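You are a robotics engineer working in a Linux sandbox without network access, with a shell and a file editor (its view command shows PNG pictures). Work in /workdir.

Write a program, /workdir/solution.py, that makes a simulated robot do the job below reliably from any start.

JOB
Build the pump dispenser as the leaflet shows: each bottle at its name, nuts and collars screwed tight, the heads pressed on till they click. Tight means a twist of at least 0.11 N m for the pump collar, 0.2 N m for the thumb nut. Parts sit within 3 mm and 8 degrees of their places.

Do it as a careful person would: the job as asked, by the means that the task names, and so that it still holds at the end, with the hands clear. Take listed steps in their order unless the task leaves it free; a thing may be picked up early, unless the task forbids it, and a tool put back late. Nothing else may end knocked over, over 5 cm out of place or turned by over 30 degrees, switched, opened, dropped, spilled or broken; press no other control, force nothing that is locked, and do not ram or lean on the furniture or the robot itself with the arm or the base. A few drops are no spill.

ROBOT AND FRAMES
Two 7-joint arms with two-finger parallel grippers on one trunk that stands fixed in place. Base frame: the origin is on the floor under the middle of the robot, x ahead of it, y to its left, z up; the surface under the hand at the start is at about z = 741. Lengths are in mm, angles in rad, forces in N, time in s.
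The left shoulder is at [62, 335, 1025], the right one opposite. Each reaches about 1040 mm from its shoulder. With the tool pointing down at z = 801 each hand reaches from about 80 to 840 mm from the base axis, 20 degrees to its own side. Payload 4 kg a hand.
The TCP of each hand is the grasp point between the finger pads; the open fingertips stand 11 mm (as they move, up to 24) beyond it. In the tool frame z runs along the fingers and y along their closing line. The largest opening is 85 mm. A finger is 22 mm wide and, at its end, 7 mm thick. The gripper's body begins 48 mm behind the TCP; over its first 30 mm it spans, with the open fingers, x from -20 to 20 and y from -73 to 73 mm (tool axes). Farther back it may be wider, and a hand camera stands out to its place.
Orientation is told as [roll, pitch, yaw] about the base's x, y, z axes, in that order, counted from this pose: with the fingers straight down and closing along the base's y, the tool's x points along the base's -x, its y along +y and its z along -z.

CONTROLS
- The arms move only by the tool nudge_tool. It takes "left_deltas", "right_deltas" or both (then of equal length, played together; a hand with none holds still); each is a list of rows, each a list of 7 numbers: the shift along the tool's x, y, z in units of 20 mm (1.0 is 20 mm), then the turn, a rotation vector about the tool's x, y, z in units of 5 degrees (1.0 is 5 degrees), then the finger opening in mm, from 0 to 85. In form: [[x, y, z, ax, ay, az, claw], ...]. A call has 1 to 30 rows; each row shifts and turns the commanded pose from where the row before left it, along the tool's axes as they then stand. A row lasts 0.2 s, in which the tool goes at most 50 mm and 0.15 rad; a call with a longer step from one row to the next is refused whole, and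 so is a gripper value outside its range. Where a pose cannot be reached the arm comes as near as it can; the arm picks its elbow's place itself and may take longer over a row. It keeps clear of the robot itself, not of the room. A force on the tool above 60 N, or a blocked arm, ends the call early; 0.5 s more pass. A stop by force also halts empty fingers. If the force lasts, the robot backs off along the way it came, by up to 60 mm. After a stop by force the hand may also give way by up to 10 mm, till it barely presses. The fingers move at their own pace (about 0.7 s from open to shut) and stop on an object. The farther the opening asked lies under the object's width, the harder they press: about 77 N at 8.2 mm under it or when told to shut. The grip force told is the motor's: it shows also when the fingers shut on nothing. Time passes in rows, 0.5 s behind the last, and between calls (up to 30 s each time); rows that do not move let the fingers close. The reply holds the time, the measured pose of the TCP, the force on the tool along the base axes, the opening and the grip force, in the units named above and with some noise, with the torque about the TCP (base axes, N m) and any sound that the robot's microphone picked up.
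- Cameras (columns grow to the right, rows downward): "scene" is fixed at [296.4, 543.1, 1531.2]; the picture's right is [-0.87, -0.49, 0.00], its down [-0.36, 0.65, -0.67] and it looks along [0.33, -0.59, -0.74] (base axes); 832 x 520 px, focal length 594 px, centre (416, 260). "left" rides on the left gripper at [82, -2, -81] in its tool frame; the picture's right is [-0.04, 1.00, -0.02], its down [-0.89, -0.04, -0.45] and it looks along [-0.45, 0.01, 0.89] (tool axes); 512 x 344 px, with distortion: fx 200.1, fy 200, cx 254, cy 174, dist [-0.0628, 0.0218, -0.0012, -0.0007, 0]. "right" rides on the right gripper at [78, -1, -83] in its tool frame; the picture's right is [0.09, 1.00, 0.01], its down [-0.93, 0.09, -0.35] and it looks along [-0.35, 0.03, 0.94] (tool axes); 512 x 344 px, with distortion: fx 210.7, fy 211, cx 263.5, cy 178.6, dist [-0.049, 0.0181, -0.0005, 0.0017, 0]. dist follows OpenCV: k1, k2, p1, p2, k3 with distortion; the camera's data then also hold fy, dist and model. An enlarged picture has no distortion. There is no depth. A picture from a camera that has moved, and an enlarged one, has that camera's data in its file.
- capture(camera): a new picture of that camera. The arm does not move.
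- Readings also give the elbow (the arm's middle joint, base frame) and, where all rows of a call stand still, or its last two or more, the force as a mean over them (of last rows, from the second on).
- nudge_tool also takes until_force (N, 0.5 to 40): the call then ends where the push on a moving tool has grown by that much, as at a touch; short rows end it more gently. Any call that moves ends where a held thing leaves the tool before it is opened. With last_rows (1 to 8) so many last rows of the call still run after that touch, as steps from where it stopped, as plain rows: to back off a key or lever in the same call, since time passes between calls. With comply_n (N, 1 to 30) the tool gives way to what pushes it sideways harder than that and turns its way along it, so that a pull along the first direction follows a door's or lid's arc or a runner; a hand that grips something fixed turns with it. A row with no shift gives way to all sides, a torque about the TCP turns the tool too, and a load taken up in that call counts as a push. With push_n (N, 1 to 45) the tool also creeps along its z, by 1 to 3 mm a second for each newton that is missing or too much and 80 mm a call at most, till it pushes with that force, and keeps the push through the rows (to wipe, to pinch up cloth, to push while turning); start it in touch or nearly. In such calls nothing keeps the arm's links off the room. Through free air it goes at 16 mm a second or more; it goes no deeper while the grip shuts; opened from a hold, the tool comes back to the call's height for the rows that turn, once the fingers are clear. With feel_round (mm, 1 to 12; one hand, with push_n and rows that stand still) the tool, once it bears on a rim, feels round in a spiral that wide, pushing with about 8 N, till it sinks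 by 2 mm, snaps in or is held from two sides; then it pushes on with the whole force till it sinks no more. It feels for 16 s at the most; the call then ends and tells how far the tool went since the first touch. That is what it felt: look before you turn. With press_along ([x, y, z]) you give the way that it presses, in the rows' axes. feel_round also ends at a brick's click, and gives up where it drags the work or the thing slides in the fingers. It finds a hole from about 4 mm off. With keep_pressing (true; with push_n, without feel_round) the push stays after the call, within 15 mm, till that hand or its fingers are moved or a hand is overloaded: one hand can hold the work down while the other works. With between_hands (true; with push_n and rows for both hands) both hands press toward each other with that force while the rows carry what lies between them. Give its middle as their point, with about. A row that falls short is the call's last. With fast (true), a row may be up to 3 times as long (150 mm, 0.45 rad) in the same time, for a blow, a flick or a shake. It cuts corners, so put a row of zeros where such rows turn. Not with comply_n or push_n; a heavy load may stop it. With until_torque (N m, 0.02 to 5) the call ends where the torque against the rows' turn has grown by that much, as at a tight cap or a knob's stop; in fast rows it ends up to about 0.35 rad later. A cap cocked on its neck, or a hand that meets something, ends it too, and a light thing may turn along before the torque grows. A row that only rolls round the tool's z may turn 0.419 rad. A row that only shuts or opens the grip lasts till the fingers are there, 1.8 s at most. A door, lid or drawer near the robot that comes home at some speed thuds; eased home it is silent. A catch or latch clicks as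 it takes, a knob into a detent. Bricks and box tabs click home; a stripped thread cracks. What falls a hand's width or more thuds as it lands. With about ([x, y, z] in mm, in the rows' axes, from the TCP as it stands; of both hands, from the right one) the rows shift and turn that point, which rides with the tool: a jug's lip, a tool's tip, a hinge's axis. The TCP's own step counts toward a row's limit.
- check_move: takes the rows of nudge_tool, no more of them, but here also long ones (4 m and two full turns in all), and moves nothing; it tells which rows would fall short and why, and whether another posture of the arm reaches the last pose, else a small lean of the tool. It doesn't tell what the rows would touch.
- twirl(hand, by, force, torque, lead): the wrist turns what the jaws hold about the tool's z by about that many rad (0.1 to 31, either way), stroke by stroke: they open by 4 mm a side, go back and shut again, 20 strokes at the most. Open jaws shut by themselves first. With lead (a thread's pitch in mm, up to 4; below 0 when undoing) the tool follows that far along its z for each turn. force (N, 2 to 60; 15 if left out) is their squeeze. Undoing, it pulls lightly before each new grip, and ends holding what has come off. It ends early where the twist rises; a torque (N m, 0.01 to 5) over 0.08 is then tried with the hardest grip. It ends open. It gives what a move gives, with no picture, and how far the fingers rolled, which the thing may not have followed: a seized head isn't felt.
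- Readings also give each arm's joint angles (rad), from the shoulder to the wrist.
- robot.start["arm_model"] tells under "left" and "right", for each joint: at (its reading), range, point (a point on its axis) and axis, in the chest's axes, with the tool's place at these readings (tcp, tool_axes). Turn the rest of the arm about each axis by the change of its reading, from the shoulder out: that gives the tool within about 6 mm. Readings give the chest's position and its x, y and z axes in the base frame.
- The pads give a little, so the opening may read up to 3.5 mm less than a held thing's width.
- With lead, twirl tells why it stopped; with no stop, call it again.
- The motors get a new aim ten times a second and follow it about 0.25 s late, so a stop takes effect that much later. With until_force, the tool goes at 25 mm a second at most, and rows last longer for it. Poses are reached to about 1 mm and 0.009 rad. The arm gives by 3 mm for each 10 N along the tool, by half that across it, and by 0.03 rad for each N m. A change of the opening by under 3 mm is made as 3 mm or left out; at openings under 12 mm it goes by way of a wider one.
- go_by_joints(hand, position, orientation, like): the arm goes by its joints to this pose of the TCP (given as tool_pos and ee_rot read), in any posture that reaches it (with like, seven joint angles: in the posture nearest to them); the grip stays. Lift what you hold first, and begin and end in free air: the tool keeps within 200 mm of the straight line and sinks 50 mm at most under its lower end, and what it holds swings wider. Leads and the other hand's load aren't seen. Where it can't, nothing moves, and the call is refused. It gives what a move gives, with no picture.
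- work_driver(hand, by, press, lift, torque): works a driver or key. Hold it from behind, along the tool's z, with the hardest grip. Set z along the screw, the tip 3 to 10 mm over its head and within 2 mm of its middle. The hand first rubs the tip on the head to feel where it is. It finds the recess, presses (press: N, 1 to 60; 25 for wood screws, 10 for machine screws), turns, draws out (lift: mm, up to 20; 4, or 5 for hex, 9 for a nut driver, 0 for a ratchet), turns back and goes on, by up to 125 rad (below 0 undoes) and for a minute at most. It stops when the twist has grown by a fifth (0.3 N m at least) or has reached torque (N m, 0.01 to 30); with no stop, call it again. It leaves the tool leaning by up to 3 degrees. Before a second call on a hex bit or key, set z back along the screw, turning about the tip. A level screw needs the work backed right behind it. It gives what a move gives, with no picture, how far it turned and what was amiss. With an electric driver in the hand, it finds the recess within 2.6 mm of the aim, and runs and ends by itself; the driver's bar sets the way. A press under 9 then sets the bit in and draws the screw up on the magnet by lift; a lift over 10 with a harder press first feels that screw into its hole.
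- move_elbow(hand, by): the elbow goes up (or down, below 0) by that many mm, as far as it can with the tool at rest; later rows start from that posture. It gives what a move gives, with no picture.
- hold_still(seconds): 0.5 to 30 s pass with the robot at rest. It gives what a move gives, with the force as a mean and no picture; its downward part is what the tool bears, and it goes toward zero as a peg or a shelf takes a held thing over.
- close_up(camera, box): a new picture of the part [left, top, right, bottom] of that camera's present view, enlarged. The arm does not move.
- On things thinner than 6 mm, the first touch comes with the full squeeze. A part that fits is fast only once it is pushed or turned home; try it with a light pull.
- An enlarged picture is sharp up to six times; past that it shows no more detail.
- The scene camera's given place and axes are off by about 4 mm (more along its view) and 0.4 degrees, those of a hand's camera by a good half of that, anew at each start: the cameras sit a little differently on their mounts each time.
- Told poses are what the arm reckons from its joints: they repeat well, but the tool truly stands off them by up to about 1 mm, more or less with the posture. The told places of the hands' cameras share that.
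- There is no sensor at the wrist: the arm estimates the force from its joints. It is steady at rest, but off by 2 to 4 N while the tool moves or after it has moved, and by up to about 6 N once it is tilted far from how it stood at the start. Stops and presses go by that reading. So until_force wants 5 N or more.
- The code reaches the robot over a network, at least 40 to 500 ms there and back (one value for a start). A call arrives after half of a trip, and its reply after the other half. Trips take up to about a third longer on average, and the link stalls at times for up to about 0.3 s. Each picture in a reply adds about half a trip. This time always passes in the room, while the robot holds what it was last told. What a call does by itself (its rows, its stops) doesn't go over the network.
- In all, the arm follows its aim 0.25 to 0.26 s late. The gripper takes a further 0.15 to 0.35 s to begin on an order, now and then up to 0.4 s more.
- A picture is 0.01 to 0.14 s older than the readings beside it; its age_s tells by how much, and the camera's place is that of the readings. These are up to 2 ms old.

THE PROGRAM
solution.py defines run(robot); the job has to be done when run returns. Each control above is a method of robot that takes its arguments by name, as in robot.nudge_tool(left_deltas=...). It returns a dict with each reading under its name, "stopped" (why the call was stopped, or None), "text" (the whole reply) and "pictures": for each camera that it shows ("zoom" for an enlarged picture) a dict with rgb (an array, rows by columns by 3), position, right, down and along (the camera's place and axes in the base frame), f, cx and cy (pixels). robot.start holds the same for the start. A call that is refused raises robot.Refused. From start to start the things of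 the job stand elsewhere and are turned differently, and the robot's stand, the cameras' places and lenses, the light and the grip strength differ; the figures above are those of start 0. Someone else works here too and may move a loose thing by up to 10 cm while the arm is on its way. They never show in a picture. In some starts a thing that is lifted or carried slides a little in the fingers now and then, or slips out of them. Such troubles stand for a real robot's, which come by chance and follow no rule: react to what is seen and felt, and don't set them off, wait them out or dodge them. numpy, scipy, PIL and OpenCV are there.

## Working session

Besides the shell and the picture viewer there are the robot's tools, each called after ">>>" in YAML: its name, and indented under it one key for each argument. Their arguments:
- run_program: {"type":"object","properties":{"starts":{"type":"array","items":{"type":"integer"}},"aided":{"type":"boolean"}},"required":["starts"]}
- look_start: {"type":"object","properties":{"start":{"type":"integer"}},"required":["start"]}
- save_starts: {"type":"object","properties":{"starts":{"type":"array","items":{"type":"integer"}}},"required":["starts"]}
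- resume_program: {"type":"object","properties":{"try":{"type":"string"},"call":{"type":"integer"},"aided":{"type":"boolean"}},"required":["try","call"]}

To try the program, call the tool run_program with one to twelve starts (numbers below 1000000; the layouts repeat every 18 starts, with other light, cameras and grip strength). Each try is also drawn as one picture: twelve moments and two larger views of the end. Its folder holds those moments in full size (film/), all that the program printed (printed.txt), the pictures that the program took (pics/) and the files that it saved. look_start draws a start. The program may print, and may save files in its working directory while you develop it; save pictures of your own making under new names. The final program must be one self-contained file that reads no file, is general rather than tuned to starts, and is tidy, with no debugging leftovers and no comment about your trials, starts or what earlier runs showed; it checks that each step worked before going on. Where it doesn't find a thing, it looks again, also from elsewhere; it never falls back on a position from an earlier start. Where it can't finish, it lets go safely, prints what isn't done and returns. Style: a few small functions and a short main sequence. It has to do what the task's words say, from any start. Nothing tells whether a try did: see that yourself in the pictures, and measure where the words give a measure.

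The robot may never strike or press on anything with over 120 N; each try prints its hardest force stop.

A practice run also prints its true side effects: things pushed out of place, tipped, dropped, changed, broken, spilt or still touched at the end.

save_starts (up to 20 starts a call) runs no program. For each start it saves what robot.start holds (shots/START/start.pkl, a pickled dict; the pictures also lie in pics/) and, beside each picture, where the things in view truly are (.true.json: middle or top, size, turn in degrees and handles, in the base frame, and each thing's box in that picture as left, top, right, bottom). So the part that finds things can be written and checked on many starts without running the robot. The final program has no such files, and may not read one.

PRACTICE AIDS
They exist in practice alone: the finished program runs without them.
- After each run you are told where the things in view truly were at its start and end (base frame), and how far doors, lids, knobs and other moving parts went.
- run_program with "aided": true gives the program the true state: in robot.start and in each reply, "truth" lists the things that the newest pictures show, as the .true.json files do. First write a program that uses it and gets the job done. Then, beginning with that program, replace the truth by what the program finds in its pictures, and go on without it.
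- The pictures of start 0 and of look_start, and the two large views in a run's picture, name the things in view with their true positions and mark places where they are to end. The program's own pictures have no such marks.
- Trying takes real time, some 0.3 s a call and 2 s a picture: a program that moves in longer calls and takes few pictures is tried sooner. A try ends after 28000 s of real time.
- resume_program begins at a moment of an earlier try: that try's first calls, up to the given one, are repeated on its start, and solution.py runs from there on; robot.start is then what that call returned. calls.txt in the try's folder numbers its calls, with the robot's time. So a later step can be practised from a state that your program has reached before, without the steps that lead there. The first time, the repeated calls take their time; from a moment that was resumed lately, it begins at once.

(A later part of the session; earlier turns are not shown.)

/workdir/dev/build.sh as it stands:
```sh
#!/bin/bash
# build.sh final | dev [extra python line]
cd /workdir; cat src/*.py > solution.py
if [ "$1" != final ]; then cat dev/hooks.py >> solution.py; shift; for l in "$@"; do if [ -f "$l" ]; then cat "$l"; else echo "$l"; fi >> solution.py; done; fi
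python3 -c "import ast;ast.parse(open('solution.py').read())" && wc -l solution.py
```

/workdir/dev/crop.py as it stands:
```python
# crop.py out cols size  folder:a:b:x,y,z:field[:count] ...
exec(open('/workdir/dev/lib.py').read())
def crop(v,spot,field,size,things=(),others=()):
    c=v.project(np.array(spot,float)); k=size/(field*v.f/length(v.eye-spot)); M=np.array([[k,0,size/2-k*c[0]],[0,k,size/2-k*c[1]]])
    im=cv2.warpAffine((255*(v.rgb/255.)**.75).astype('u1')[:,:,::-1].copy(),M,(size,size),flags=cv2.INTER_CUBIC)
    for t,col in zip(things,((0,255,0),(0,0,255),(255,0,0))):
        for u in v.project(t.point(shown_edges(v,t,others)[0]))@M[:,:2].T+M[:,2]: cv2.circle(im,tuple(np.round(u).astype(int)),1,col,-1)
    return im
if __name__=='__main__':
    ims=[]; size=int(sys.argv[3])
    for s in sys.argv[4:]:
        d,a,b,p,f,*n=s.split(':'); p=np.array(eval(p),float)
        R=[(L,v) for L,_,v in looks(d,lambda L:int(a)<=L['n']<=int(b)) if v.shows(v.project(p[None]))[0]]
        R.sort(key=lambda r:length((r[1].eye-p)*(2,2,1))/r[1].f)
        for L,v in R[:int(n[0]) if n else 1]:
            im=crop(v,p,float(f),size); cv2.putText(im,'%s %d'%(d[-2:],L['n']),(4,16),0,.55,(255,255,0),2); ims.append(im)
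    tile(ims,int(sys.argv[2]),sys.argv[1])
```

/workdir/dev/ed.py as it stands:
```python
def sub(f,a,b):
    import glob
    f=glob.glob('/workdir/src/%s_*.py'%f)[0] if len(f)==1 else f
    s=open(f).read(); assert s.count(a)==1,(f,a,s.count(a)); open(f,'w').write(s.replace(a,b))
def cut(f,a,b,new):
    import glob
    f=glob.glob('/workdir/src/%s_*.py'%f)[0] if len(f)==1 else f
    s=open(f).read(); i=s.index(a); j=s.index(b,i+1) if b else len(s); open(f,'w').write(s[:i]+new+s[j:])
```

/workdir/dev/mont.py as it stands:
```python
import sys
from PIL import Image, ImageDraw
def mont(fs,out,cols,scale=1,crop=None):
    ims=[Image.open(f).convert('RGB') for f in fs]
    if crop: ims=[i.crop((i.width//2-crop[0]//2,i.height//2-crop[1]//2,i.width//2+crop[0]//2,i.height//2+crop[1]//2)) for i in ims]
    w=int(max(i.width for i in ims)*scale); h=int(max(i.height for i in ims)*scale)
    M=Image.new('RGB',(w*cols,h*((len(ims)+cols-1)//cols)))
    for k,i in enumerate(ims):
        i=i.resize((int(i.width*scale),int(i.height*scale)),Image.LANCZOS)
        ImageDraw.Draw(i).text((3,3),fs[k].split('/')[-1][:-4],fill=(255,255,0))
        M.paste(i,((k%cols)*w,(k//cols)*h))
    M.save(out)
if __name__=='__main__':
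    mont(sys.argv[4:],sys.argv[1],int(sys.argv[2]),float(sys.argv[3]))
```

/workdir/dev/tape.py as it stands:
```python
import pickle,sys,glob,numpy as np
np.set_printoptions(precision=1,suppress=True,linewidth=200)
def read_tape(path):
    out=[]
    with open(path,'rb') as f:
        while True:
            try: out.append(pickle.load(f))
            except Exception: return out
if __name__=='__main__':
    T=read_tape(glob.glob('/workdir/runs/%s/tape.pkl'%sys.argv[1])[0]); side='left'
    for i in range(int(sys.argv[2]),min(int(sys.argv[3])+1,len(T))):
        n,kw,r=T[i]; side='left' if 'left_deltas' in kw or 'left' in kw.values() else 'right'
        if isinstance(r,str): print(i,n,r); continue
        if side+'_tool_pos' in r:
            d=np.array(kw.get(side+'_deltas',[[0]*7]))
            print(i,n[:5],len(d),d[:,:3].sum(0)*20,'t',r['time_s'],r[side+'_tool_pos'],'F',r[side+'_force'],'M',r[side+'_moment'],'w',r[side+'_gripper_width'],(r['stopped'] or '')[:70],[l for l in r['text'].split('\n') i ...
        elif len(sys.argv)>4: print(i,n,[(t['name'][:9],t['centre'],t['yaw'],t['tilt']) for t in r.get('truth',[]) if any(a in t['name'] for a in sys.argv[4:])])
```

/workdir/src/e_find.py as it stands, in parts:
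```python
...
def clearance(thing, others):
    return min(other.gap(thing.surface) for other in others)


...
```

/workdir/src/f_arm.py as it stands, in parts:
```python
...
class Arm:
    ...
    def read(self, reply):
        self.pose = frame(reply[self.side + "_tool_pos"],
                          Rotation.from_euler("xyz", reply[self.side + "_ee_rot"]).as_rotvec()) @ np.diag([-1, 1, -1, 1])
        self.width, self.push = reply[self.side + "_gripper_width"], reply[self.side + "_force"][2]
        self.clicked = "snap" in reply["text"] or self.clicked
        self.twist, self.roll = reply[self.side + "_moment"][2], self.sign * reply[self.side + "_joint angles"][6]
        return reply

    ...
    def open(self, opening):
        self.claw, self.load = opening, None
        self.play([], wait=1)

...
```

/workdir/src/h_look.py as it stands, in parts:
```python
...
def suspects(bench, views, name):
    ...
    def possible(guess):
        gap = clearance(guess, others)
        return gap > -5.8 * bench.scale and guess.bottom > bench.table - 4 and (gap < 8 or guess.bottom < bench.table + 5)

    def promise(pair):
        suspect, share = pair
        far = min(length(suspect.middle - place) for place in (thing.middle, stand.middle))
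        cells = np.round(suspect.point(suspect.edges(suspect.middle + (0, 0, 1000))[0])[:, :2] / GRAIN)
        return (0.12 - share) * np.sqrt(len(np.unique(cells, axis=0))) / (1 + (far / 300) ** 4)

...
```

```bash
cd /workdir && python3 - <<'E'
exec(open('/workdir/dev/ed.py').read())
cut('h','''        gap = clearance(guess, others)''','''    def promise''','''        gap, height = clearance(guess, others), guess.bottom - bench.table
        return gap > -9 and clearance(guess, [stand]) > -5.5 * bench.scale and height > -4 and (gap < 8 or height < 5)

''')
E
python3 dev/l1.py /tmp/a.png "032_start9:298:335:pump 1" | tail -1 | cut -c1-150; grep -E "TIGHTEN|nudges [-0-9]|twirl|->" runs/034_start1[47]/log.txt | sed -E 's/  */ /g; s/runs.034_start//; s/.log.txt//' | grep -v -e TIGHTEN -e "->" | cut -c1-170; cp -r src /tmp/src_037; dev/build.sh dev "MAX_TROUBLES=6"
```

```text
pump [797.  85. 755.] l86 h-83 0.64 | pump [797.  85. 755.] l86 h-83 0.63 | pump [797.  85. 755.] l86 h-83 0.62 | pump [ 662. -103.  850.] l11 h-20 0.
14: 179 412.0 twirl 0.08 rolled 15.708 z 875.4 
14: 181 481.5 twirl 0.08 rolled 15.533 z 872.5 
14: 183 515.5 twirl 0.08 rolled 3.648 z 870.3 he twist at the wrist rose to the torque asked for 
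14: 201 534.8 nudges 0.03 0.04 0.09 0.11 0.24 -0.05 0.25 0.34 0.24 0.37 0.46 0.39 0.41 0.54 0.48
14: 243 665.4 twirl 0.08 rolled 15.708 z 875.5 
14: 245 736.0 twirl 0.08 rolled 15.708 z 872.2 
14: 247 772.0 twirl 0.08 rolled 3.927 z 869.7 he twist at the wrist rose to the torque asked for 
14: 263 789.7 nudges 0.10 0.24 -0.18 0.13 -0.14 0.26 0.13 0.21 0.25 0.51 0.46 0.41 0.58
14: 361 1025.1 twirl 0.08 rolled 15.359 z 878.4 
14: 363 1045.6 twirl 0.08 rolled 1.257 z 874.8 he twist at the wrist rose to the torque asked for 
14: 368 1053.8 nudges 0.58 0.87
14: 412 1188.1 twirl 0.08 rolled 15.533 z 877.9 
14: 414 1208.3 twirl 0.08 rolled 1.204 z 875.4 he twist at the wrist rose to the torque asked for 
14: 419 1216.0 nudges 0.68 0.91
14: 462 1349.9 twirl 0.08 rolled 15.708 z 876.0 
14: 464 1370.2 twirl 0.08 rolled 1.065 z 875.5 he twist at the wrist rose to the torque asked for 
14: 471 1378.2 nudges 0.01 -0.02 0.28 1.02
17: 243 608.3 twirl 0.08 rolled 15.708 z 890.0 
17: 245 687.1 twirl 0.08 rolled 15.167 z 885.4 he twist at the wrist rose to the torque asked for 
17: 268 716.8 nudges -0.08 0.01 0.16 0.17 0.24 0.09 -0.11 -0.10 0.26 0.12 0.60 0.00 0.10 0.22 0.72 0.18 0.42 0.08 0.51 0.78
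17: 308 852.4 twirl 0.08 rolled 15.533 z 889.1 
17: 310 922.8 twirl 0.08 rolled 15.533 z 889.0 
17: 312 941.7 twirl 0.08 rolled 0.489 z 886.8 he twist at the wrist rose to the torque asked for 
17: 339 976.3 nudges -0.24 0.00 -0.01 -0.31 0.24 -0.12 -0.17 -0.18 -0.04 -0.15 0.29 0.38 0.32 0.25 -0.34 0.59 0.33 0.47 0.02 0.37 0.45 0.63 0.34 0.61
17: 442 1226.5 twirl 0.08 rolled 15.708 z 892.9 
17: 444 1262.7 twirl 0.08 rolled 5.184 z 889.8 he twist at the wrist rose to the torque asked for 
17: 449 1270.6 nudges 0.18 0.89
17: 491 1406.8 twirl 0.08 rolled 15.359 z 894.0 
17: 493 1443.7 twirl 0.08 rolled 5.445 z 890.5 he twist at the wrist rose to the torque asked for 
17: 498 1452.3 nudges 0.81 0.88
17: 542 1595.2 twirl 0.08 rolled 15.359 z 895.5 
17: 544 1633.0 twirl 0.08 rolled 5.271 z 889.6 he twist at the wrist rose to the torque asked for 
17: 549 1641.5 nudges 0.40 0.89
1775 solution.py
```

>>> run_program:
  starts: [15,16,12,3]
  aided: true

```text
start 15: the program ran to its end; ended at 2616 s after 896 calls; force stops 0; side effects: none; picture: runs/037_start15/film.png
truly, at the start (base frame, mm): dispenser stand middle [716.0, -114.0, 799.0], turned -123.0 degrees; shampoo refill bottle middle [838.0, 254.0, 795.0], turned -137.0 degrees; dip tube pump middle [752.0, -370.0, 808.0], turned 170.0 degrees; conditioner refill bottle middle [831.0, 55.0, 795.0], turned -85.0 degrees; dip tube pump middle [748.0, -414.0, 808.0], turned 28.0 degrees; body wash refill bottle middle [738.0, 237.0, 795.0], turned -73.0 degrees; dip tube pump middle [744.0, -458.0, 808.0], turned 99.0 degrees; locking bar middle [504.0, 84.0, 755.0], turned -130.0 degrees; pump collar middle [543.0, -165.0, 749.0], turned -107.0 degrees; pump head middle [556.0, -286.0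, 747.0], turned -126.0 degrees; pump collar middle [692.0, 54.0, 749.0], turned -97.0 degrees; pump head middle [752.0, -297.0, 747.0], turned -169.0 degrees; pump collar middle [694.0, -317.0, 749.0], turned -94.0 degrees; pump head middle [654.0, -442.0, 747.0], turned -120.0 degrees; thumb nut middle [469.0, -272.0, 746.0], turned -152.0 degrees; thumb nut middle [713.0, 125.0, 746.0], turned -143.0 degrees
truly, at the end (base frame, mm): dispenser stand middle [640.0, -82.0, 799.0], turned -107.0 degrees; shampoo refill bottle middle [656.0, -28.0, 808.0], turned -107.0 degrees; dip tube pump middle [656.0, -27.0, 830.0], turned -164.0 degrees; conditioner refill bottle middle [640.0, -81.0, 808.0], turned -107.0 degrees; dip tube pump middle [640.0, -80.0, 830.0], turned 38.0 degrees; body wash refill bottle middle [624.0, -135.0, 808.0], turned -107.0 degrees; dip tube pump middle [624.0, -135.0, 830.0], turned 133.0 degrees; locking bar middle [640.0, -81.0, 844.0], turned -107.0 degrees; pump collar middle [640.0, -81.0, 859.0], turned -160.0 degrees; pump head middle [645.0, -24.0, 888.0], turned -107.0 degrees; pump collar middle [656.0, -28.0, 859.0], turned 54.0 degrees; pump head middle [628.0, -77.0, 888.0], turned -108.0 degrees; pump collar middle [624.0, -135.0, 859.0], turned -103.0 degrees; pump head middle [654.0, -442.0, 747.0], turned -120.0 degrees; thumb nut middle [609.0, -184.0, 854.0], turned -158.0 degrees; thumb nut middle [671.0, 21.0, 854.0], turned -159.0 degrees
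Trouble: the collar 3 is not where it was
Trouble: the part sticks fast
Trouble: the part sticks fast
Trouble: the part sticks fast
Trouble: the part sticks fast
Trouble: not to be seen: head 2
cut: too many troubles

start 16: the program ran to its end; ended at 1782 s after 598 calls; force stops 0; side effects: none; picture: runs/037_start16/film.png
truly, at the start (base frame, mm): dispenser stand middle [715.0, -82.0, 807.0], turned -110.0 degrees; shampoo refill bottle middle [769.0, 311.0, 803.0], turned -85.0 degrees; dip tube pump middle [751.0, -307.0, 818.0], turned 88.0 degrees; conditioner refill bottle middle [796.0, 179.0, 803.0], turned -116.0 degrees; dip tube pump middle [737.0, -356.0, 818.0], turned 69.0 degrees; body wash refill bottle middle [760.0, 113.0, 803.0], turned -98.0 degrees; dip tube pump middle [723.0, -404.0, 818.0], turned 118.0 degrees; locking bar middle [617.0, 194.0, 756.0], turned 106.0 degrees; pump collar middle [571.0, -191.0, 751.0], turned -100.0 degrees; pump head middle [719.0, 236.0, 748.0], turned -115.0 degrees; pump collar middle [675.0, -301.0, 751.0], turned -88.0 degrees; pump head middle [453.0, -235.0, 748.0], turned -90.0 degrees; pump collar middle [647.0, -397.0, 751.0], turned -105.0 degrees; pump head middle [476.0, -372.0, 748.0], turned -103.0 degrees; thumb nut middle [696.0, 164.0, 747.0], turned -104.0 degrees; thumb nut middle [505.0, -195.0, 747.0], turned -90.0 degrees
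truly, at the end (base frame, mm): dispenser stand middle [644.0, -100.0, 807.0], turned -87.0 degrees; shampoo refill bottle middle [642.0, -37.0, 817.0], turned -87.0 degrees; dip tube pump middle [642.0, -38.0, 843.0], turned 115.0 degrees; conditioner refill bottle middle [644.0, -99.0, 817.0], turned -87.0 degrees; dip tube pump middle [645.0, -99.0, 843.0], turned 91.0 degrees; body wash refill bottle middle [647.0, -162.0, 817.0], turned -87.0 degrees; dip tube pump middle [648.0, -162.0, 843.0], turned 142.0 degrees; locking bar middle [644.0, -99.0, 858.0], turned 93.0 degrees; pump collar middle [642.0, -37.0, 875.0], turned -104.0 degrees; pump head middle [629.0, -38.0, 908.0], turned -87.0 degrees; pump collar middle [644.0, -99.0, 875.0], turned 163.0 degrees; pump head middle [632.0, -100.0, 908.0], turned -86.0 degrees; pump collar middle [647.0, -162.0, 875.0], turned -79.0 degrees; pump head middle [635.0, -162.0, 908.0], turned -87.0 degrees; thumb nut middle [638.0, 22.0, 870.0], turned -110.0 degrees; thumb nut middle [650.0, -221.0, 870.0], turned -108.0 degrees
The dispenser is built.

start 12: the program ran to its end; ended at 2295 s after 790 calls; force stops 0; side effects: none; picture: runs/037_start12/film.png
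truly, at the start (base frame, mm): dispenser stand middle [712.0, 81.0, 795.0], turned -101.0 degrees; shampoo refill bottle middle [595.0, 439.0, 790.0], turned -135.0 degrees; dip tube pump middle [852.0, -134.0, 804.0], turned -19.0 degrees; conditioner refill bottle middle [692.0, 411.0, 790.0], turned -96.0 degrees; dip tube pump middle [848.0, -181.0, 804.0], turned 128.0 degrees; body wash refill bottle middle [724.0, 267.0, 790.0], turned -43.0 degrees; dip tube pump middle [843.0, -228.0, 804.0], turned -163.0 degrees; locking bar middle [503.0, 249.0, 743.0], turned 59.0 degrees; pump collar middle [742.0, -224.0, 742.0], turned -96.0 degrees; pump head middle [731.0, -164.0, 739.0], turned 127.0 degrees; pump collar middle [568.0, -77.0, 742.0], turned -87.0 degrees; pump head middle [621.0, 240.0, 739.0], turned -80.0 degrees; pump collar middle [676.0, -203.0, 742.0], turned -88.0 degrees; pump head middle [453.0, -165.0, 739.0], turned -106.0 degrees; thumb nut middle [613.0, 299.0, 738.0], turned -63.0 degrees; thumb nut middle [468.0, -95.0, 738.0], turned -64.0 degrees
truly, at the end (base frame, mm): dispenser stand middle [685.0, 61.0, 795.0], turned -111.0 degrees; shampoo refill bottle middle [706.0, 116.0, 804.0], turned -111.0 degrees; dip tube pump middle [706.0, 116.0, 828.0], turned 4.0 degrees; conditioner refill bottle middle [685.0, 61.0, 804.0], turned -111.0 degrees; dip tube pump middle [686.0, 61.0, 828.0], turned 141.0 degrees; body wash refill bottle middle [664.0, 6.0, 804.0], turned -111.0 degrees; dip tube pump middle [664.0, 5.0, 828.0], turned -140.0 degrees; locking bar middle [684.0, 61.0, 842.0], turned 69.0 degrees; pump collar middle [664.0, 6.0, 858.0], turned 114.0 degrees; pump head middle [551.0, -58.0, 739.0], turned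 -48.0 degrees; pump collar middle [706.0, 116.0, 858.0], turned 153.0 degrees; pump head middle [695.0, 120.0, 889.0], turned -111.0 degrees; pump collar middle [685.0, 61.0, 858.0], turned 165.0 degrees; pump head middle [674.0, 65.0, 889.0], turned -113.0 degrees; thumb nut middle [726.0, 167.0, 853.0], turned -61.0 degrees; thumb nut middle [644.0, -45.0, 853.0], turned -42.0 degrees
Trouble: the head 3 is not where it was
Trouble: the head 3 does not go into its place
Trouble: the fingers met something on their way to the head 3
Trouble: the fingers met something on their way to the head 3
Trouble: stopped in row 1 (left hand): the held thing left the tool; the commanded pose is now the measured one
Trouble: the head 3 is not where it was
cut: too many troubles

start 3: the program ran to its end; ended at 1747 s after 634 calls; force stops 0; side effects: none; picture: runs/037_start3/film.png
truly, at the start (base frame, mm): dispenser stand middle [720.0, -83.0, 804.0], turned -100.0 degrees; shampoo refill bottle middle [648.0, 239.0, 799.0], turned -68.0 degrees; dip tube pump middle [765.0, -317.0, 815.0], turned 87.0 degrees; conditioner refill bottle middle [741.0, 176.0, 799.0], turned 75.0 degrees; dip tube pump middle [766.0, -368.0, 815.0], turned 14.0 degrees; body wash refill bottle middle [816.0, 129.0, 799.0], turned 91.0 degrees; dip tube pump middle [767.0, -419.0, 815.0], turned -177.0 degrees; locking bar middle [532.0, 168.0, 751.0], turned -90.0 degrees; pump collar middle [680.0, 124.0, 747.0], turned -61.0 degrees; pump head middle [519.0, -368.0, 744.0], turned -100.0 degrees; pump collar middle [680.0, -276.0, 747.0], turned -107.0 degrees; pump head middle [519.0, -314.0, 744.0], turned -73.0 degrees; pump collar middle [675.0, -407.0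, 747.0], turned -95.0 degrees; pump head middle [642.0, 37.0, 744.0], turned 88.0 degrees; thumb nut middle [486.0, -114.0, 743.0], turned -84.0 degrees; thumb nut middle [581.0, -202.0, 743.0], turned -87.0 degrees
truly, at the end (base frame, mm): dispenser stand middle [671.0, -61.0, 804.0], turned -84.0 degrees; shampoo refill bottle middle [664.0, 2.0, 814.0], turned -84.0 degrees; dip tube pump middle [664.0, 2.0, 840.0], turned 116.0 degrees; conditioner refill bottle middle [672.0, -61.0, 814.0], turned 96.0 degrees; dip tube pump middle [673.0, -61.0, 840.0], turned 44.0 degrees; body wash refill bottle middle [678.0, -124.0, 814.0], turned 95.0 degrees; dip tube pump middle [678.0, -124.0, 840.0], turned -149.0 degrees; locking bar middle [672.0, -61.0, 856.0], turned -84.0 degrees; pump collar middle [664.0, 2.0, 872.0], turned 154.0 degrees; pump head middle [665.0, -125.0, 906.0], turned -86.0 degrees; pump collar middle [672.0, -61.0, 872.0], turned 77.0 degrees; pump head middle [660.0, -62.0, 907.0], turned -85.0 degrees; pump collar middle [678.0, -124.0, 872.0], turned 134.0 degrees; pump head middle [652.0, 0.0, 906.0], turned -84.0 degrees; thumb nut middle [659.0, 61.0, 867.0], turned -160.0 degrees; thumb nut middle [684.0, -183.0, 867.0], turned -155.0 degrees
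Trouble: the head 1 is not where it was
The dispenser is built.
```

```bash
cd /workdir; cat > dev/hl.sh <<'E'
#!/bin/bash
# hl.sh folder from to : compact log
awk -v a=$2 -v b=$3 '$1+0>=a && $1+0<=b' /workdir/runs/$1/log.txt | grep -v -E "SURVEY|WITHDRAW|find " | sed -E 's/  */ /g; s/\[ /[/g; s/^ ?([0-9]+) [0-9.]+/\1/; s/ l0.0//; s/; the commanded pose is now the measured one//; s/ \[-[0-9]+ z.*//' | cut -c1-200
E
chmod +x dev/hl.sh; grep -n "FIT_PART head" runs/037_start1[25]/log.txt | sed -E 's/  */ /g' | cut -d' ' -f2,5,6 | paste -sd'|'; a=$(grep "FIT_PART head 2" runs/037_start15/log.txt | head -1 | awk '{print $1}'); dev/hl.sh 037_start15 $((a-12)) $((a+100))
```

```text
485 head 1|519 head 2|553 head 3|557 head 3|708 head 3|758 head 3|763 head 3|788 head 3|528 head 1|561 head 2|621 head 2|694 head 2|765 head 2|836 head 2
554 nudges [+4 z912.2 F11] [+4 z911.8 F16] [+4 z909.9 F19] [+4 z909.5 F24] [+4 z908.0 F26] [+4 z907.8 F31]
554 ! nudge_tool None ['heard: snap']
561 nudges
561 see head@[650.9 -31.6 880.7] y-106.2 moved [1.2 2.1 0. ] 0.7 share 0.83
561 FIT_PART head 2 head 0
561 PICK_UP head 2 right side120 tilt15
563 see head@[754.6 -307.1 739.5] y-170.1 moved [0.6 -1. 0. ] 0.6 share 0.80
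565 feel False off [-0.1 -0. -1. ] push 0.8
567 shut 20.6 at [751.8 -303.3 767.5] roll 1.0
570 INSERT right head 2 0 False
572 hand head shift [0.1 0.1 -0.1] turn [0. -0.1 -0.1] share 0.52
572 hand head shift [6.4 -0.6 -4. ] turn [0. -13.9 0. ] share 0.65
572 true in tool [-10.7 -5.1 8.6] yaw -119 tilt 1
573 see bar@[635. -85.4 839.9] y73.3 moved [0.2 -0.7 0. ] 0.1 share 0.67
574 see collar@[634.7 -85.9 849.6] y-31.7 moved [-0.3 -0.5 0. ] 0.0 share 0.95
576 feel True off [1. 0.4 13. ] push 2.2
588 nudges [+4 z914.4 F6] [+4 z913.5 F10] [+4 z913.3 F14] [+4 z912.5 F18] [+4 z912.6 F23]
588 INSERT right head 2 0 True
590 hand head shift [-0.1 0.2 -0.1] turn [-0.1 0. 0.1] share 0.66
590 hand head shift [-8.7 0.1 9.2] turn [-0. -13.6 0. ] share 0.63
590 true in tool [-10.5 -4.7 9.4] yaw -118 tilt 14
591 see bar@[636. -84.3 839.9] y73.0 moved [1.3 1.6 0. ] -0.3 share 0.70
592 see collar@[636.4 -85. 849.6] y-32.0 moved [0.5 -0.6 0. ] 0.0 share 0.88
596 feel True off [0.6 0.3 12.7] push 3.3
599 nudges [+4 z914.4 F7] [+4 z913.5 F10]
599 round ['the right tool went since the first touch: [-1.0, 0.5, 0.0]']
617 nudges [+4 z913.4 F12] [+4 z913.0 F17] [+4 z911.4 F18] [+4 z911.3 F23] [+4 z909.2 F27] [+4 z909.2 F33] [+4 z908.5 F36] [+4 z908.4 F40]
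617 ! nudge_tool None ['heard: snap']
620 PRINT Trouble: the part sticks fast
621 FIT_PART head 2 head 0
624 TRUTH pump head [626.0, -80.0, 888.0] yaw -106.0 tilt 13
659 TRACK_DOWN head 2
659 suspects 52s head@[637.8 -82.2 882.8] y-106.0 l11.6 0.35 | head@[428.7 26.2 747.2] y56.9 l104.6 0.37 | head@[458.3 -1.1 749. ] y-126.2 l91.8 0.30 |
```

```bash
cd /workdir && dev/hl.sh 037_start15 528 553; echo; dev/hl.sh 037_start12 485 790 | grep -v -E "see (bar|collar)|INSERT|FIT_PART" | head -90; python3 dev/tape.py 037_start15 615 620 | cut -c1-170
```

```text
528 see collar@[617.7 -140. 849.6] y-1.9 moved [1.8 1.9 0. ] 0.0 share 0.63
528 FIT_PART head 1 head -60
528 PICK_UP head 1 right side120 tilt0
531 see head@[565.6 -291.8 739.5] y-126.2 moved [0. -0.9 0. ] -0.7 share 0.78
533 feel False off [0.1 0.7 0.3] push 0.8
536 shut 20.6 at [565.7 -291.3 764.8] roll 0.2
539 INSERT right head 1 -60 False
541 hand head shift [-0.4 -0.2 -0. ] turn [0. -0.2 -0.1] share 0.53
541 hand head shift [-2.7 -0.7 2.9] turn [0.1 -2.7 -0.1] share 0.67
541 true in tool [-10.1 -5. 7.3] yaw -120 tilt 0
542 see bar@[631.7 -90.8 839.9] y73.2 moved [-2.1 -4. 0. ] 0.0 share 0.64
543 see collar@[649.6 -33.7 849.5] y148.2 moved [1.8 4. 0. ] 0.0 share 0.78
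545 feel False off [0. 0.5 6.2] push 7.1

485 PICK_UP head 1 left side75 tilt7
488 see head@[632.8 242.2 730.4] y-80.4 moved [0.6 0.1 0. ] 2.0 share 0.77
490 feel False off [-0.2 -0.1 0. ] push -0.1
493 shut 22.1 at [630.2 242.6 758. ] roll 0.0
498 hand head shift [-0.1 0.1 0.3] turn [-0. -0. -0.1] share 0.61
498 hand head shift [-2.4 0.4 3. ] turn [-0.1 -0.9 -0. ] share 0.67
498 true in tool [-11.4 3. 7.7] yaw -75 tilt 0
504 feel False off [0.1 -0. 5.5] push 7.6
511 nudges [+4 z914.6 F11] [+4 z913.9 F15] [+4 z913.0 F17] [+4 z912.9 F22] [+4 z911.2 F24]
511 ! nudge_tool None ['heard: snap']
519 nudges
519 see head@[704.6 119.5 880.4] y-112.7 moved [-0.4 -0.2 0. ] -0.9 share 0.77
519 PICK_UP head 2 left side75 tilt7
521 see head@[464.4 -168.4 730.4] y-104.8 moved [0. 0.4 0. ] 0.8 share 0.72
523 feel False off [-1.1 -0.2 0.8] push -0.5
525 shut 22.1 at [462.7 -167.1 757.8] roll -0.4
530 hand head shift [-0.2 -0.1 0.4] turn [-0. -0.1 -0. ] share 0.47
530 hand head shift [-3.4 0.3 4.7] turn [-0.1 -0.2 -0. ] share 0.57
530 true in tool [-11.8 3.3 7.7] yaw -76 tilt 0
536 feel False off [0.8 -0.3 5.3] push 6.8
545 nudges [+4 z914.0 F11] [+4 z914.1 F15] [+4 z913.0 F18] [+4 z912.8 F23] [+4 z911.4 F26] [+4 z911.2 F30]
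545 ! nudge_tool None ['heard: snap']
553 nudges
553 see head@[684.2 64. 880.4] y-114.2 moved [1.4 -0.8 0. ] -2.4 share 0.87
553 PICK_UP head 3 right side-135 tilt15
556 see head@[718.2 -171.6 730.4] y123.1 moved [-1.9 0. 0. ] -3.6 share 0.39
556 PRINT Trouble: the head 3 is not where it was
595 TRACK_DOWN head 3
595 suspects 71s head@[720.4 -171.4 730.4] y125.1 0.46 | head@[720.4 -171.4 730.4] y125.1 l0.0 0.46 | head@[603.3 -4.2 749.9] y159.5 l85.9 0.19 |
601 suspects 26s head@[721.3 -171.9 730.4] y127.2 0.70 | head@[721.3 -171.9 730.4] y127.2 l0.0 0.70 | head@[721.3 -171.9 730.4] y127.2 l0.0 0.70 |
601 PICK_UP head 3 right side-135 tilt15
603 see head@[721.2 -171.5 730.4] y127.6 moved [-0.1 0.4 0. ] 0.5 share 0.71
605 feel False off [-0.4 -0.2 0.9] push -0.6
608 shut 22.1 at [716.9 -170.3 758.5] roll 0.5
613 hand head shift [0.6 -0.3 0.5] turn [-0. -0.2 0.1] share 0.35
613 hand head shift [-3.1 -0.5 7.5] turn [0.1 -14.7 -0.1] share 0.47
613 true in tool [9.8 -6.6 12.7] yaw 122 tilt 0
619 feel False off [0.7 -0.3 -0.1] push -1.8
638 nudges [+4 z916.0 F3] [+4 z916.0 F6] [+4 z915.9 F11] [+4 z915.7 F16] [+4 z915.7 F19] [+4 z915.6 F23] [+4 z915.5 F28] [+4 z915.5 F33] [+4 z915.4 F37] [+4 z912.6 F39]
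640 hand head shift [-0.5 -0. -0.3] turn [0. -0.3 0. ] share 0.35
640 hand head shift [7.4 0.4 -11.4] turn [-0. -1.6 -0. ] share 0.36
640 true in tool [-0.9 -5.7 13.3] yaw 98 tilt 74
646 feel False off [-0.1 0.5 -1.2] push -2.1
669 nudges [+4 z912.3 F-1] [+4 z911.3 F2] [+4 z911.3 F6] [+4 z911.1 F11] [+4 z911.0 F14] [+4 z910.9 F18] [+4 z910.7 F22] [+4 z910.6 F26] [+4 z909.8 F32] [+4 z907.9 F32] [+4 z907.7 F37] [+4 z907.2 F42]
671 hand head shift [-0.7 0.2 -0.5] turn [-0. -0.2 -0. ] share 0.26
671 hand head shift [-8.4 0.4 7.2] turn [-0.1 -5.1 -0. ] share 0.27
671 true in tool [-3. -6.2 9. ] yaw 86 tilt 96
677 feel False off [0.3 0. 0.3] push -2.4
700 nudges [+4 z913.1 F-2] [+4 z909.3 F-2] [+4 z908.3 F2] [+4 z908.2 F7] [+4 z908.1 F11] [+4 z908.2 F16] [+4 z908.0 F19] [+4 z907.9 F23] [+4 z908.1 F28] [+4 z908.0 F32] [+4 z908.0 F37] [+4 z907.8 F42]
700 SET_DOWN right
702 hand head shift [-0.2 -0.5 -0.1] turn [-0. -0. 0.] share 0.13
702 hand head shift [1. -0.2 -3.6] turn [-0. -4. -0.] share 0.17
702 true in tool [-2.5 -6.4 9.2] yaw 86 tilt 96
705 feel True off [0.1 -1.1 7.4] push 0.6
707 PRINT Trouble: the head 3 does not go into its place
711 TRUTH pump head [743.0, -175.0, 739.0] yaw 3.0 tilt 180
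746 TRACK_DOWN head 3
746 suspects 68s head@[743.2 -188.3 738.3] y4.6 l180.0 0.47 | head@[743.2 -188.4 738.3] y4.5 l180.0 0.47 | head@[743.2 -188.4 738.3] y4.7 l180.0 0.46 |
752 suspects 30s head@[743.8 -188. 738.3] y2.3 l180.0 0.58 | head@[743.8 -188. 738.3] y2.2 l180.0 0.57 | head@[738.3 -167.1 741.9] y-176.4 l85.2 0.31 |
752 PICK_UP head 3 right side165 tilt-128
754 ! nudge_tool None ['right hand out of reach, approached as far as the arm can: row 14 (row 14: joint 5, 7 at its end (1 is at the ']
755 see head@[744. -188. 738.3] y3.1 l180.0 moved [0.2 -0.1 0. ] 0.9 share 0.59
756 ! nudge_tool None ['right hand out of reach, approached as far as the arm can: row 1 (row 1: joint 5, 7 at its end (1 is at the sh']
757 ! nudge_tool None ['right hand out of reach, approached as far as the arm can: row 2 (row 2: joint 5, 7 at its end (1 is at the sh']
757 feel False off [-25.5 1.6 57.1] push -0.3
757 PRINT Trouble: the fingers met something on their way to the head 3
758 PICK_UP head 3 right side165 tilt-128
759 ! nudge_tool None ['right hand out of reach, approached as far as the arm can: row 1 (row 1: joint 5, 7 at its end (1 is at the sh']
760 see head@[744.2 -188.3 738.3] y3.0 l180.0 moved [0.2 -0.2 0. ] -0.1 share 0.77
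761 ! nudge_tool None ['right hand out of reach, approached as far as the arm can: row 1 (row 1: joint 5, 7 at its end (1 is at the sh']
762 ! nudge_tool None ['right hand out of reach, approached as far as the arm can: row 3 (row 3: joint 5, 7 at its end (1 is at the sh']
762 feel False off [-24.1 2.8 84.9] push 0.2
762 PRINT Trouble: the fingers met something on their way to the head 3
763 PICK_UP head 3 right side-15 tilt142
765 see head@[743.5 -188. 738.3] y5.5 l180.0 moved [-0.7 0.3 0. ] 2.5 share 0.50
768 feel False off [-0.1 -0.2 -0.4] push -0.5
769 shut 20.0 at [730.9 -193.2 760.7] roll 1.5
772 SET_DOWN right
775 hand head shift [-0.2 -0.2 -0.1] turn [-0. 0.5 0. ] share 0.59
775 hand head shift [-5. 0.2 7.2] turn [-0. 15. -0.] share 0.62
775 true in tool [-1.1 11.7 17.6] yaw 81 tilt 87
777 feel True off [-0.1 -0.5 7.2] push -1.1
779 PICK_UP head 3 left side-15 tilt53
782 see head@[520.3 -0.5 742.4] y96.8 l93.4 moved [0.7 -0.5 1.3] 22.8 share 0.46
784 feel False off [0.5 -0.8 0.1] push 0.2
787 ! nudge_tool stopped in row 1 (left hand): the held thing left the tool []
787 PRINT Trouble: stopped in row 1 (left hand): the held thing left the tool
788 PICK_UP head 3 left side-15 tilt60
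790 TRUTH pump head [551.0, -58.0, 739.0] yaw -48.0 tilt 180
790 see head@[518.9 -6.5 745.5] y105.9 l94.2 moved [-0.2 -5.7 3.2] 9.7 share 0.09
615 nudge 2 [ 1.8 -0.  -3.2] t 1663.9 [626.6, -85.2, 908.7] F [0.5, -2.2, 10.3] M [0.22, -0.47, 0.18] w 20.6  
616 nudge 2 [ 1.5 -0.  -2.6] t 1665.0 [625.0, -85.3, 908.8] F [1.3, -1.6, 7.1] M [0.2, -0.24, 0.18] w 20.6  
617 nudge 3 [  6.9  -0.1 -12.2] t 1666.2 [623.1, -87.0, 914.0] F [0.3, -0.7, -8.4] M [0.08, -0.06, -0.07] w 20.6  ['heard: snap']
618 nudge 2 [-0.5 -1.2  5.6] t 1667.4 [624.9, -85.0, 911.8] F [0.1, -1.9, -8.9] M [0.2, -0.07, 0.06] w 20.6  
619 nudge 1 [0. 0. 0.] t 1668.8 [625.3, -85.4, 912.3] F [-0.6, -1.3, 0.0] M [0.09, -0.22, -0.04] w 37.4  
620 nudge 4 [ 17.3  -0.1 -30.4] t 1670.2 [625.1, -85.4, 946.8] F [-0.3, -1.7, -1.4] M [0.12, -0.29, 0.06] w 37.4  
```

```bash
cd /workdir && python3 dev/mont.py /tmp/a.png 3 0.8 runs/037_start15/dbg/0572* runs/037_start15/dbg/0590_hand*; cat dev/h3.py
```

```text
exec(open('/workdir/dev/lib.py').read())
ims=[]
for d in sys.argv[2:]:
    for L,a,v in looks(d,lambda L:len(L['args'])>0):
        if L['kw'].get('at_load'):
            if a.load.kind!=sys.argv[1]: continue
            t,s=fit(a.held,[v],(.5,.5,.5,.3,.5,.3,0),1.2,axes=a.pose); o=()
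        else:
            n=min(L['things'],key=lambda n:length(L['things'][n].face-L['args'][0]) if SHAPES[L['things'][n].kind].rims else 999)
            if L['things'][n].kind!=sys.argv[1]: continue
            o=[t for m,t in L['things'].items() if m!=n]
            t,s=recognise(L['things'][n],[v],8,10,o)
        print(d,L['n'],L['kw'],'%.2f'%s)
        im=draw(v,[t],2,o); c=((v.project(t.middle)+.5)*2).astype(int); im=cv2.copyMakeBorder(im,300,300,300,300,0)[c[1]+60:c[1]+540,c[0]+60:c[0]+540].copy()
        cv2.putText(im,'%d %.2f'%(L['n'],s),(4,16),0,.55,(255,255,0),2); ims.append(im)
tile(ims[:12],4,k=.8)
```

View /tmp/a.png

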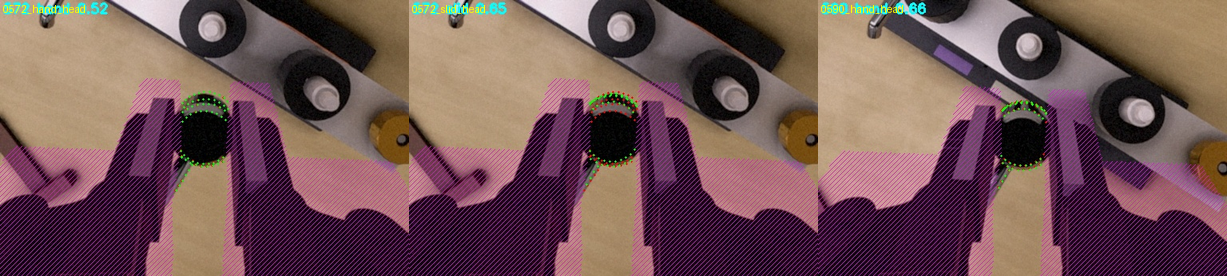

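```bash
cd /workdir && wc -l src/*.py && cat src/h_look.py
```

```text
   71 src/a_geometry.py
  262 src/b_shapes.py
  118 src/c_views.py
   80 src/d_fit.py
  205 src/e_find.py
  168 src/f_arm.py
  252 src/g_plan.py
  196 src/h_look.py
  266 src/i_steps.py
 1618 total
# ---------------------------------------------------------------- keeping track of things

# for the left hand: place, yaw and tilt
STATIONS = [((470, 260, 1020), 2.3, -0.1), ((560, 120, 1010), 1.3, 0), ((640, 60, 1020), 0.45, 0.55),
            ((730, 110, 1020), 0.2, 0.6), ((720, 250, 1020), 0.1, 0.6), ((660, 400, 1010), -0.1, 0.5),
            ((480, 330, 1000), 0, 0.4), ((490, 130, 990), 0.2, 0.4), ((620, 240, 1000), -1.7, 0)]
LEVELS = (0, 14, 30, 116.5, 133.5)  # where a part can land: the table, the base, the pockets, the bar and the necks
LIKELY, SURE = 0.3, 0.42  # the share of a thing's edges that has to be found from afar, and from close by


def survey(bench, arm):
    """Pictures of one half of the table, each time from somewhat other places."""
    arm.claw, views = 85, []
    drift = np.multiply((30, 40, 0), np.sin(arm.surveys * np.array([-2, 1, 0])))
    for (x, y, z), yaw, tilt in STATIONS:
        go(bench, arm, arm.within_reach(hand_pose((x, y * arm.sign, z) + drift, -yaw * arm.sign, tilt)), wait=5)
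        views.append(arm.look())
    arm.surveys += 1
    return views


def find_parts(bench, views):
    """Finds the parts as they are laid out. Where two are seen at one spot, the one that fits better counts."""
    seen, chosen = [], []
    for shape, foot in (("bar", 11), ("pump top", 12), ("bottle", 0), ("nut", 0), ("collar", 0), ("head top", 0)):
        sample = Thing(shape, upright((0, 0, bench.table + foot * bench.scale)), bench.scale)
        taken = bench.others() + [thing for thing, share in seen if share > 0.48]
        seen += [(thing._replace(kind=shape.split()[0]), share) for thing, share in find(sample, views, 9, taken)]
    for thing, share in sorted(seen, key=lambda pair: -pair[1]):
        wanted = sum(other.kind == thing.kind for other in chosen) < len(PARTS[thing.kind].places)
        if share > LIKELY and wanted and not any(overlap(thing, other) for other in chosen):
            chosen.append(thing)
    for kind in PARTS:
        things = sorted((thing for thing in chosen if thing.kind == kind), key=lambda thing: -thing.at[1])
        numbers = bottle_numbers(bench, views, things) if kind == "bottle" else range(len(things))
        for number, thing in zip(numbers, things):
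            bench.found(f"{kind} {number + 1}", thing)


def bottle_numbers(bench, views, bottles):
    """For each bottle, the number of the name tag on the stand that has its colour."""
    tags = [colour(views, bench.things["stand"].point(outline(tag._replace(half_x=16.5, half_y=3.5), 2.0)[0]))
            for tag in TAGS]
    tones = [colour(facing(views, bottle), bottle.point(outline(block(18, 15, 93), 2.0)[0])) for bottle in bottles]
    return min(itertools.permutations(range(3), len(bottles)),
               key=lambda order: sum(length(unit(tags[number]) - unit(tone)) for number, tone in zip(order, tones)))


def take_stock(bench):
    """Looks over the table with both hands, calibrates their cameras, and finds everything."""
    views, marks = [], np.empty((0, 3))
    for arm in bench.arms:
        arm.unfold()
        own = survey(bench, arm)
        arm.mount_error, shared = calibrate(own)
        for view in own:
            view.pose = view.told @ arm.mount_error
        views, marks = views + own, np.vstack([marks, shared])
    stand, share = find_stand(views)
    if share < SURE:
        raise Trouble("the stand is not to be seen")
    bench.table, bench.scale = stand.at[2], stand.scale
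    parts = {name: stand._replace(kind=kind) for name, kind, _ in STEPS}
    bench.things = {"stand": stand, "leaflet": find_leaflet(marks[marks[:, 2] > bench.table + 15]), **parts}
    bench.missing = set(parts)
    find_parts(bench, views)
    if any(bench.things[name].kind in ("bottle", "bar", "pump") for name in bench.missing):
        raise Trouble("not to be seen: " + ", ".join(sorted(bench.missing)))
    first, middle, last = (bench.things[f"pump {number}"].at for number in (1, 2, 3))
    bench.things["rack"] = Thing("rack", upright((*middle[:2], bench.table), heading(last - first)), bench.scale)
    bench.bar_rest = bench.things["bar 1"].at


def find_anchor(bench, views):
    old = bench.things[bench.anchor]
    seen, share = best_of(find(old, views, 3, bench.others("stand", *bench.seats), level=True))
    if share > LIKELY:
        seen = seen.turned(np.pi * (np.cos(seen.yaw - old.yaw) < 0))
        bench.move_stand(seen.pose @ inverse(old.pose) @ bench.things["stand"].pose)
        bench.missing -= {"stand", bench.anchor}


def find_cradle(bench, views):
    """Finds what the bar lay on, if that shows by now."""
    bench.things.pop("cradle", None)
    sample, others = Thing("cradle", upright((0, 0, bench.table)), bench.scale), bench.others()
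    cradle, share = best_of(find(sample, [view.without(others) for view in views], 3, others,
                                 lambda guess: length(guess.at - bench.bar_rest) < 120, level=True))
    if share > LIKELY:
        bench.found("cradle", cradle)


def call_roll(bench, views):
    """Sees which of the loose parts, and of the fitted ones that were missed, are where they should be."""
    for name, _, _ in STEPS:
        thing, others = bench.things[name], bench.others(name)
        if (name in bench.missing) == (name in bench.seats) and name != bench.in_hand and facing(views, thing, others):
            if recognise(thing, facing(views, thing, others), 2, 4, others, level=True)[1] > LIKELY:
                bench.missing.discard(name)
            else:
                bench.missing.add(name)
                bench.seats.pop(name, None)


def suspects(bench, views, name):
    """What looks like a missing part, where it was, in a free place, or fallen: pairs of thing and share, best first."""
    thing, stand, others = bench.things[name], bench.things["stand"], bench.others()
    part, masked = PARTS[thing.kind], [view.without(others) for view in views]

    def possible(guess):
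        gap, height = clearance(guess, others), guess.bottom - bench.table
        return gap > -9 and clearance(guess, [stand]) > -5.5 * bench.scale and height > -4 and (gap < 8 or height < 5)

    def promise(pair):
        suspect, share = pair
        far = min(length(suspect.middle - place) for place in (thing.middle, stand.middle))
        cells = np.round(suspect.point(suspect.edges(suspect.middle + (0, 0, 1000))[0])[:, :2] / GRAIN)
        return (0.12 - share) * np.sqrt(len(np.unique(cells, axis=0))) / (1 + (far / 300) ** 4)

    samples = [at_rest(thing, rest, (0, 0, bench.table + level * bench.scale)) for rest in part.rests for level in LEVELS]
    fallen = sorted((pair for sample in samples for pair in find(sample, masked, 3, others, possible)), key=promise)
    seen = [with_lean(guess, views, others) for guess, share in fallen[:4] if share > 0.15]
    seen = [(suspect, share - max(likeness_beside(suspect, views, others) - 0.25, 0))
            for suspect, share in seen if possible(suspect)]
    for guess in [thing] + [thing.posed(bench.goals(thing.kind, place)[0]) for place in part.places]:
        if not any(overlap(guess, other) for other in others if other.kind == thing.kind):
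            guess, share = recognise(guess, facing(views, guess, others), 14, 30, others)
            seen += [with_lean(guess, views, others)] if share > 0.15 else []
    return sorted(seen, key=promise)


def track_down(bench, views, name):
    """Takes enlarged pictures, from three sides, of what looks like a missing part, and settles on the best."""
    tried, seen = [], []
    for suspect, _ in suspects(bench, views, name):
        if len(tried) < 3 and best_of(seen)[1] < 0.5 and not any(overlap(suspect, old) for old in tried):
            tried.append(suspect)
            closer = []
            for view in sorted(facing(views, suspect, bench.others(), 3), key=lambda view: view.arm.sign):
                go(bench, view.arm, view.told @ inverse(view.arm.mount), wait=5)
                closer.append(view.arm.look(suspect.face, suspect.span + 80))
            seen += suspects(bench, closer, name)[:1] if closer else []
    if best_of(seen)[1] > SURE:
        bench.found(name, best_of(seen)[0])


def search(bench, wanted):
    """Looks over the table again, with the empty hands, if one of the wanted things is not where it was."""
    if bench.missing & wanted:
        views = [view for arm in bench.arms if not arm.load for view in survey(bench, arm)]
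        find_anchor(bench, views)
        find_cradle(bench, views)
        if bench.anchor not in bench.missing:
            call_roll(bench, views)
            for name in sorted(bench.missing - set(bench.seats), key=lambda name: name not in wanted):
                track_down(bench, views, name)
    if bench.missing & wanted:
        raise Trouble("not to be seen: " + ", ".join(sorted(bench.missing)))


def glance(bench, arm, name):
    """Takes a close look at a thing and notes where it is, if it is seen. A fitted part tells where the stand is."""
    thing, fitted = bench.things[name], name == "stand" or name in bench.seats
    view = arm.look(thing.face, thing.span + 35)
    seen, share = recognise(thing, [view], 8, 10, bench.others(name), level=fitted)
    if share > SURE and fitted:
        move = seen.pose @ inverse(thing.pose) if name == bench.anchor else frame(seen.at - thing.at)
        bench.move_stand(move @ bench.things["stand"].pose)
    elif share > SURE:
        bench.things[name] = seen
    return share > SURE


def inspect(bench, arm, name):
    if not glance(bench, arm, name):
        bench.missing.add(name)
        raise Trouble(f"the {name} is not where it was")
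    return bench.things[name]


def check_hold(arm):
    """Looks at the load and notes how it lies between the fingers, where it may have slid and swung."""
    view = arm.look(arm.held.face, arm.held.span + 45, at_load=True)
    pads = arm.pose @ frame((0, 0, 10))
    swung = [arm.held.posed(pads @ frame(turn=(0, swing, 0)) @ inverse(pads) @ arm.held.pose)
             for swing in np.radians(np.arange(-12, 13, 1.5))]
    guess = best_guess(swung, np.mgrid[-8:9, 0:1, -8:9].reshape(3, -1).T @ pads[:3, :3].T, [view])
    kept, kept_share = fit(arm.held, [view], (0.5, 0.5, 0.5, 0.3, 0.5, 0.3, 0), 1.2, axes=pads)
    slid, slid_share = fit(guess, [view], (4, 0.5, 4, 0.3, 4, 0.3, 0), 1.5, axes=pads)
    points = shown_edges(view, kept, ())[0]
    apart = length(np.cross(slid.point(points) - kept.point(points), unit(kept.point(points) - view.eye)))
    has_slid = slid_share > kept_share + 0.1 and (apart > 1.2).sum() > len(points) / 3
    if max(kept_share, slid_share) > SURE:
        arm.load = arm.load.posed(inverse(arm.pose) @ (slid if has_slid else kept).pose)
```

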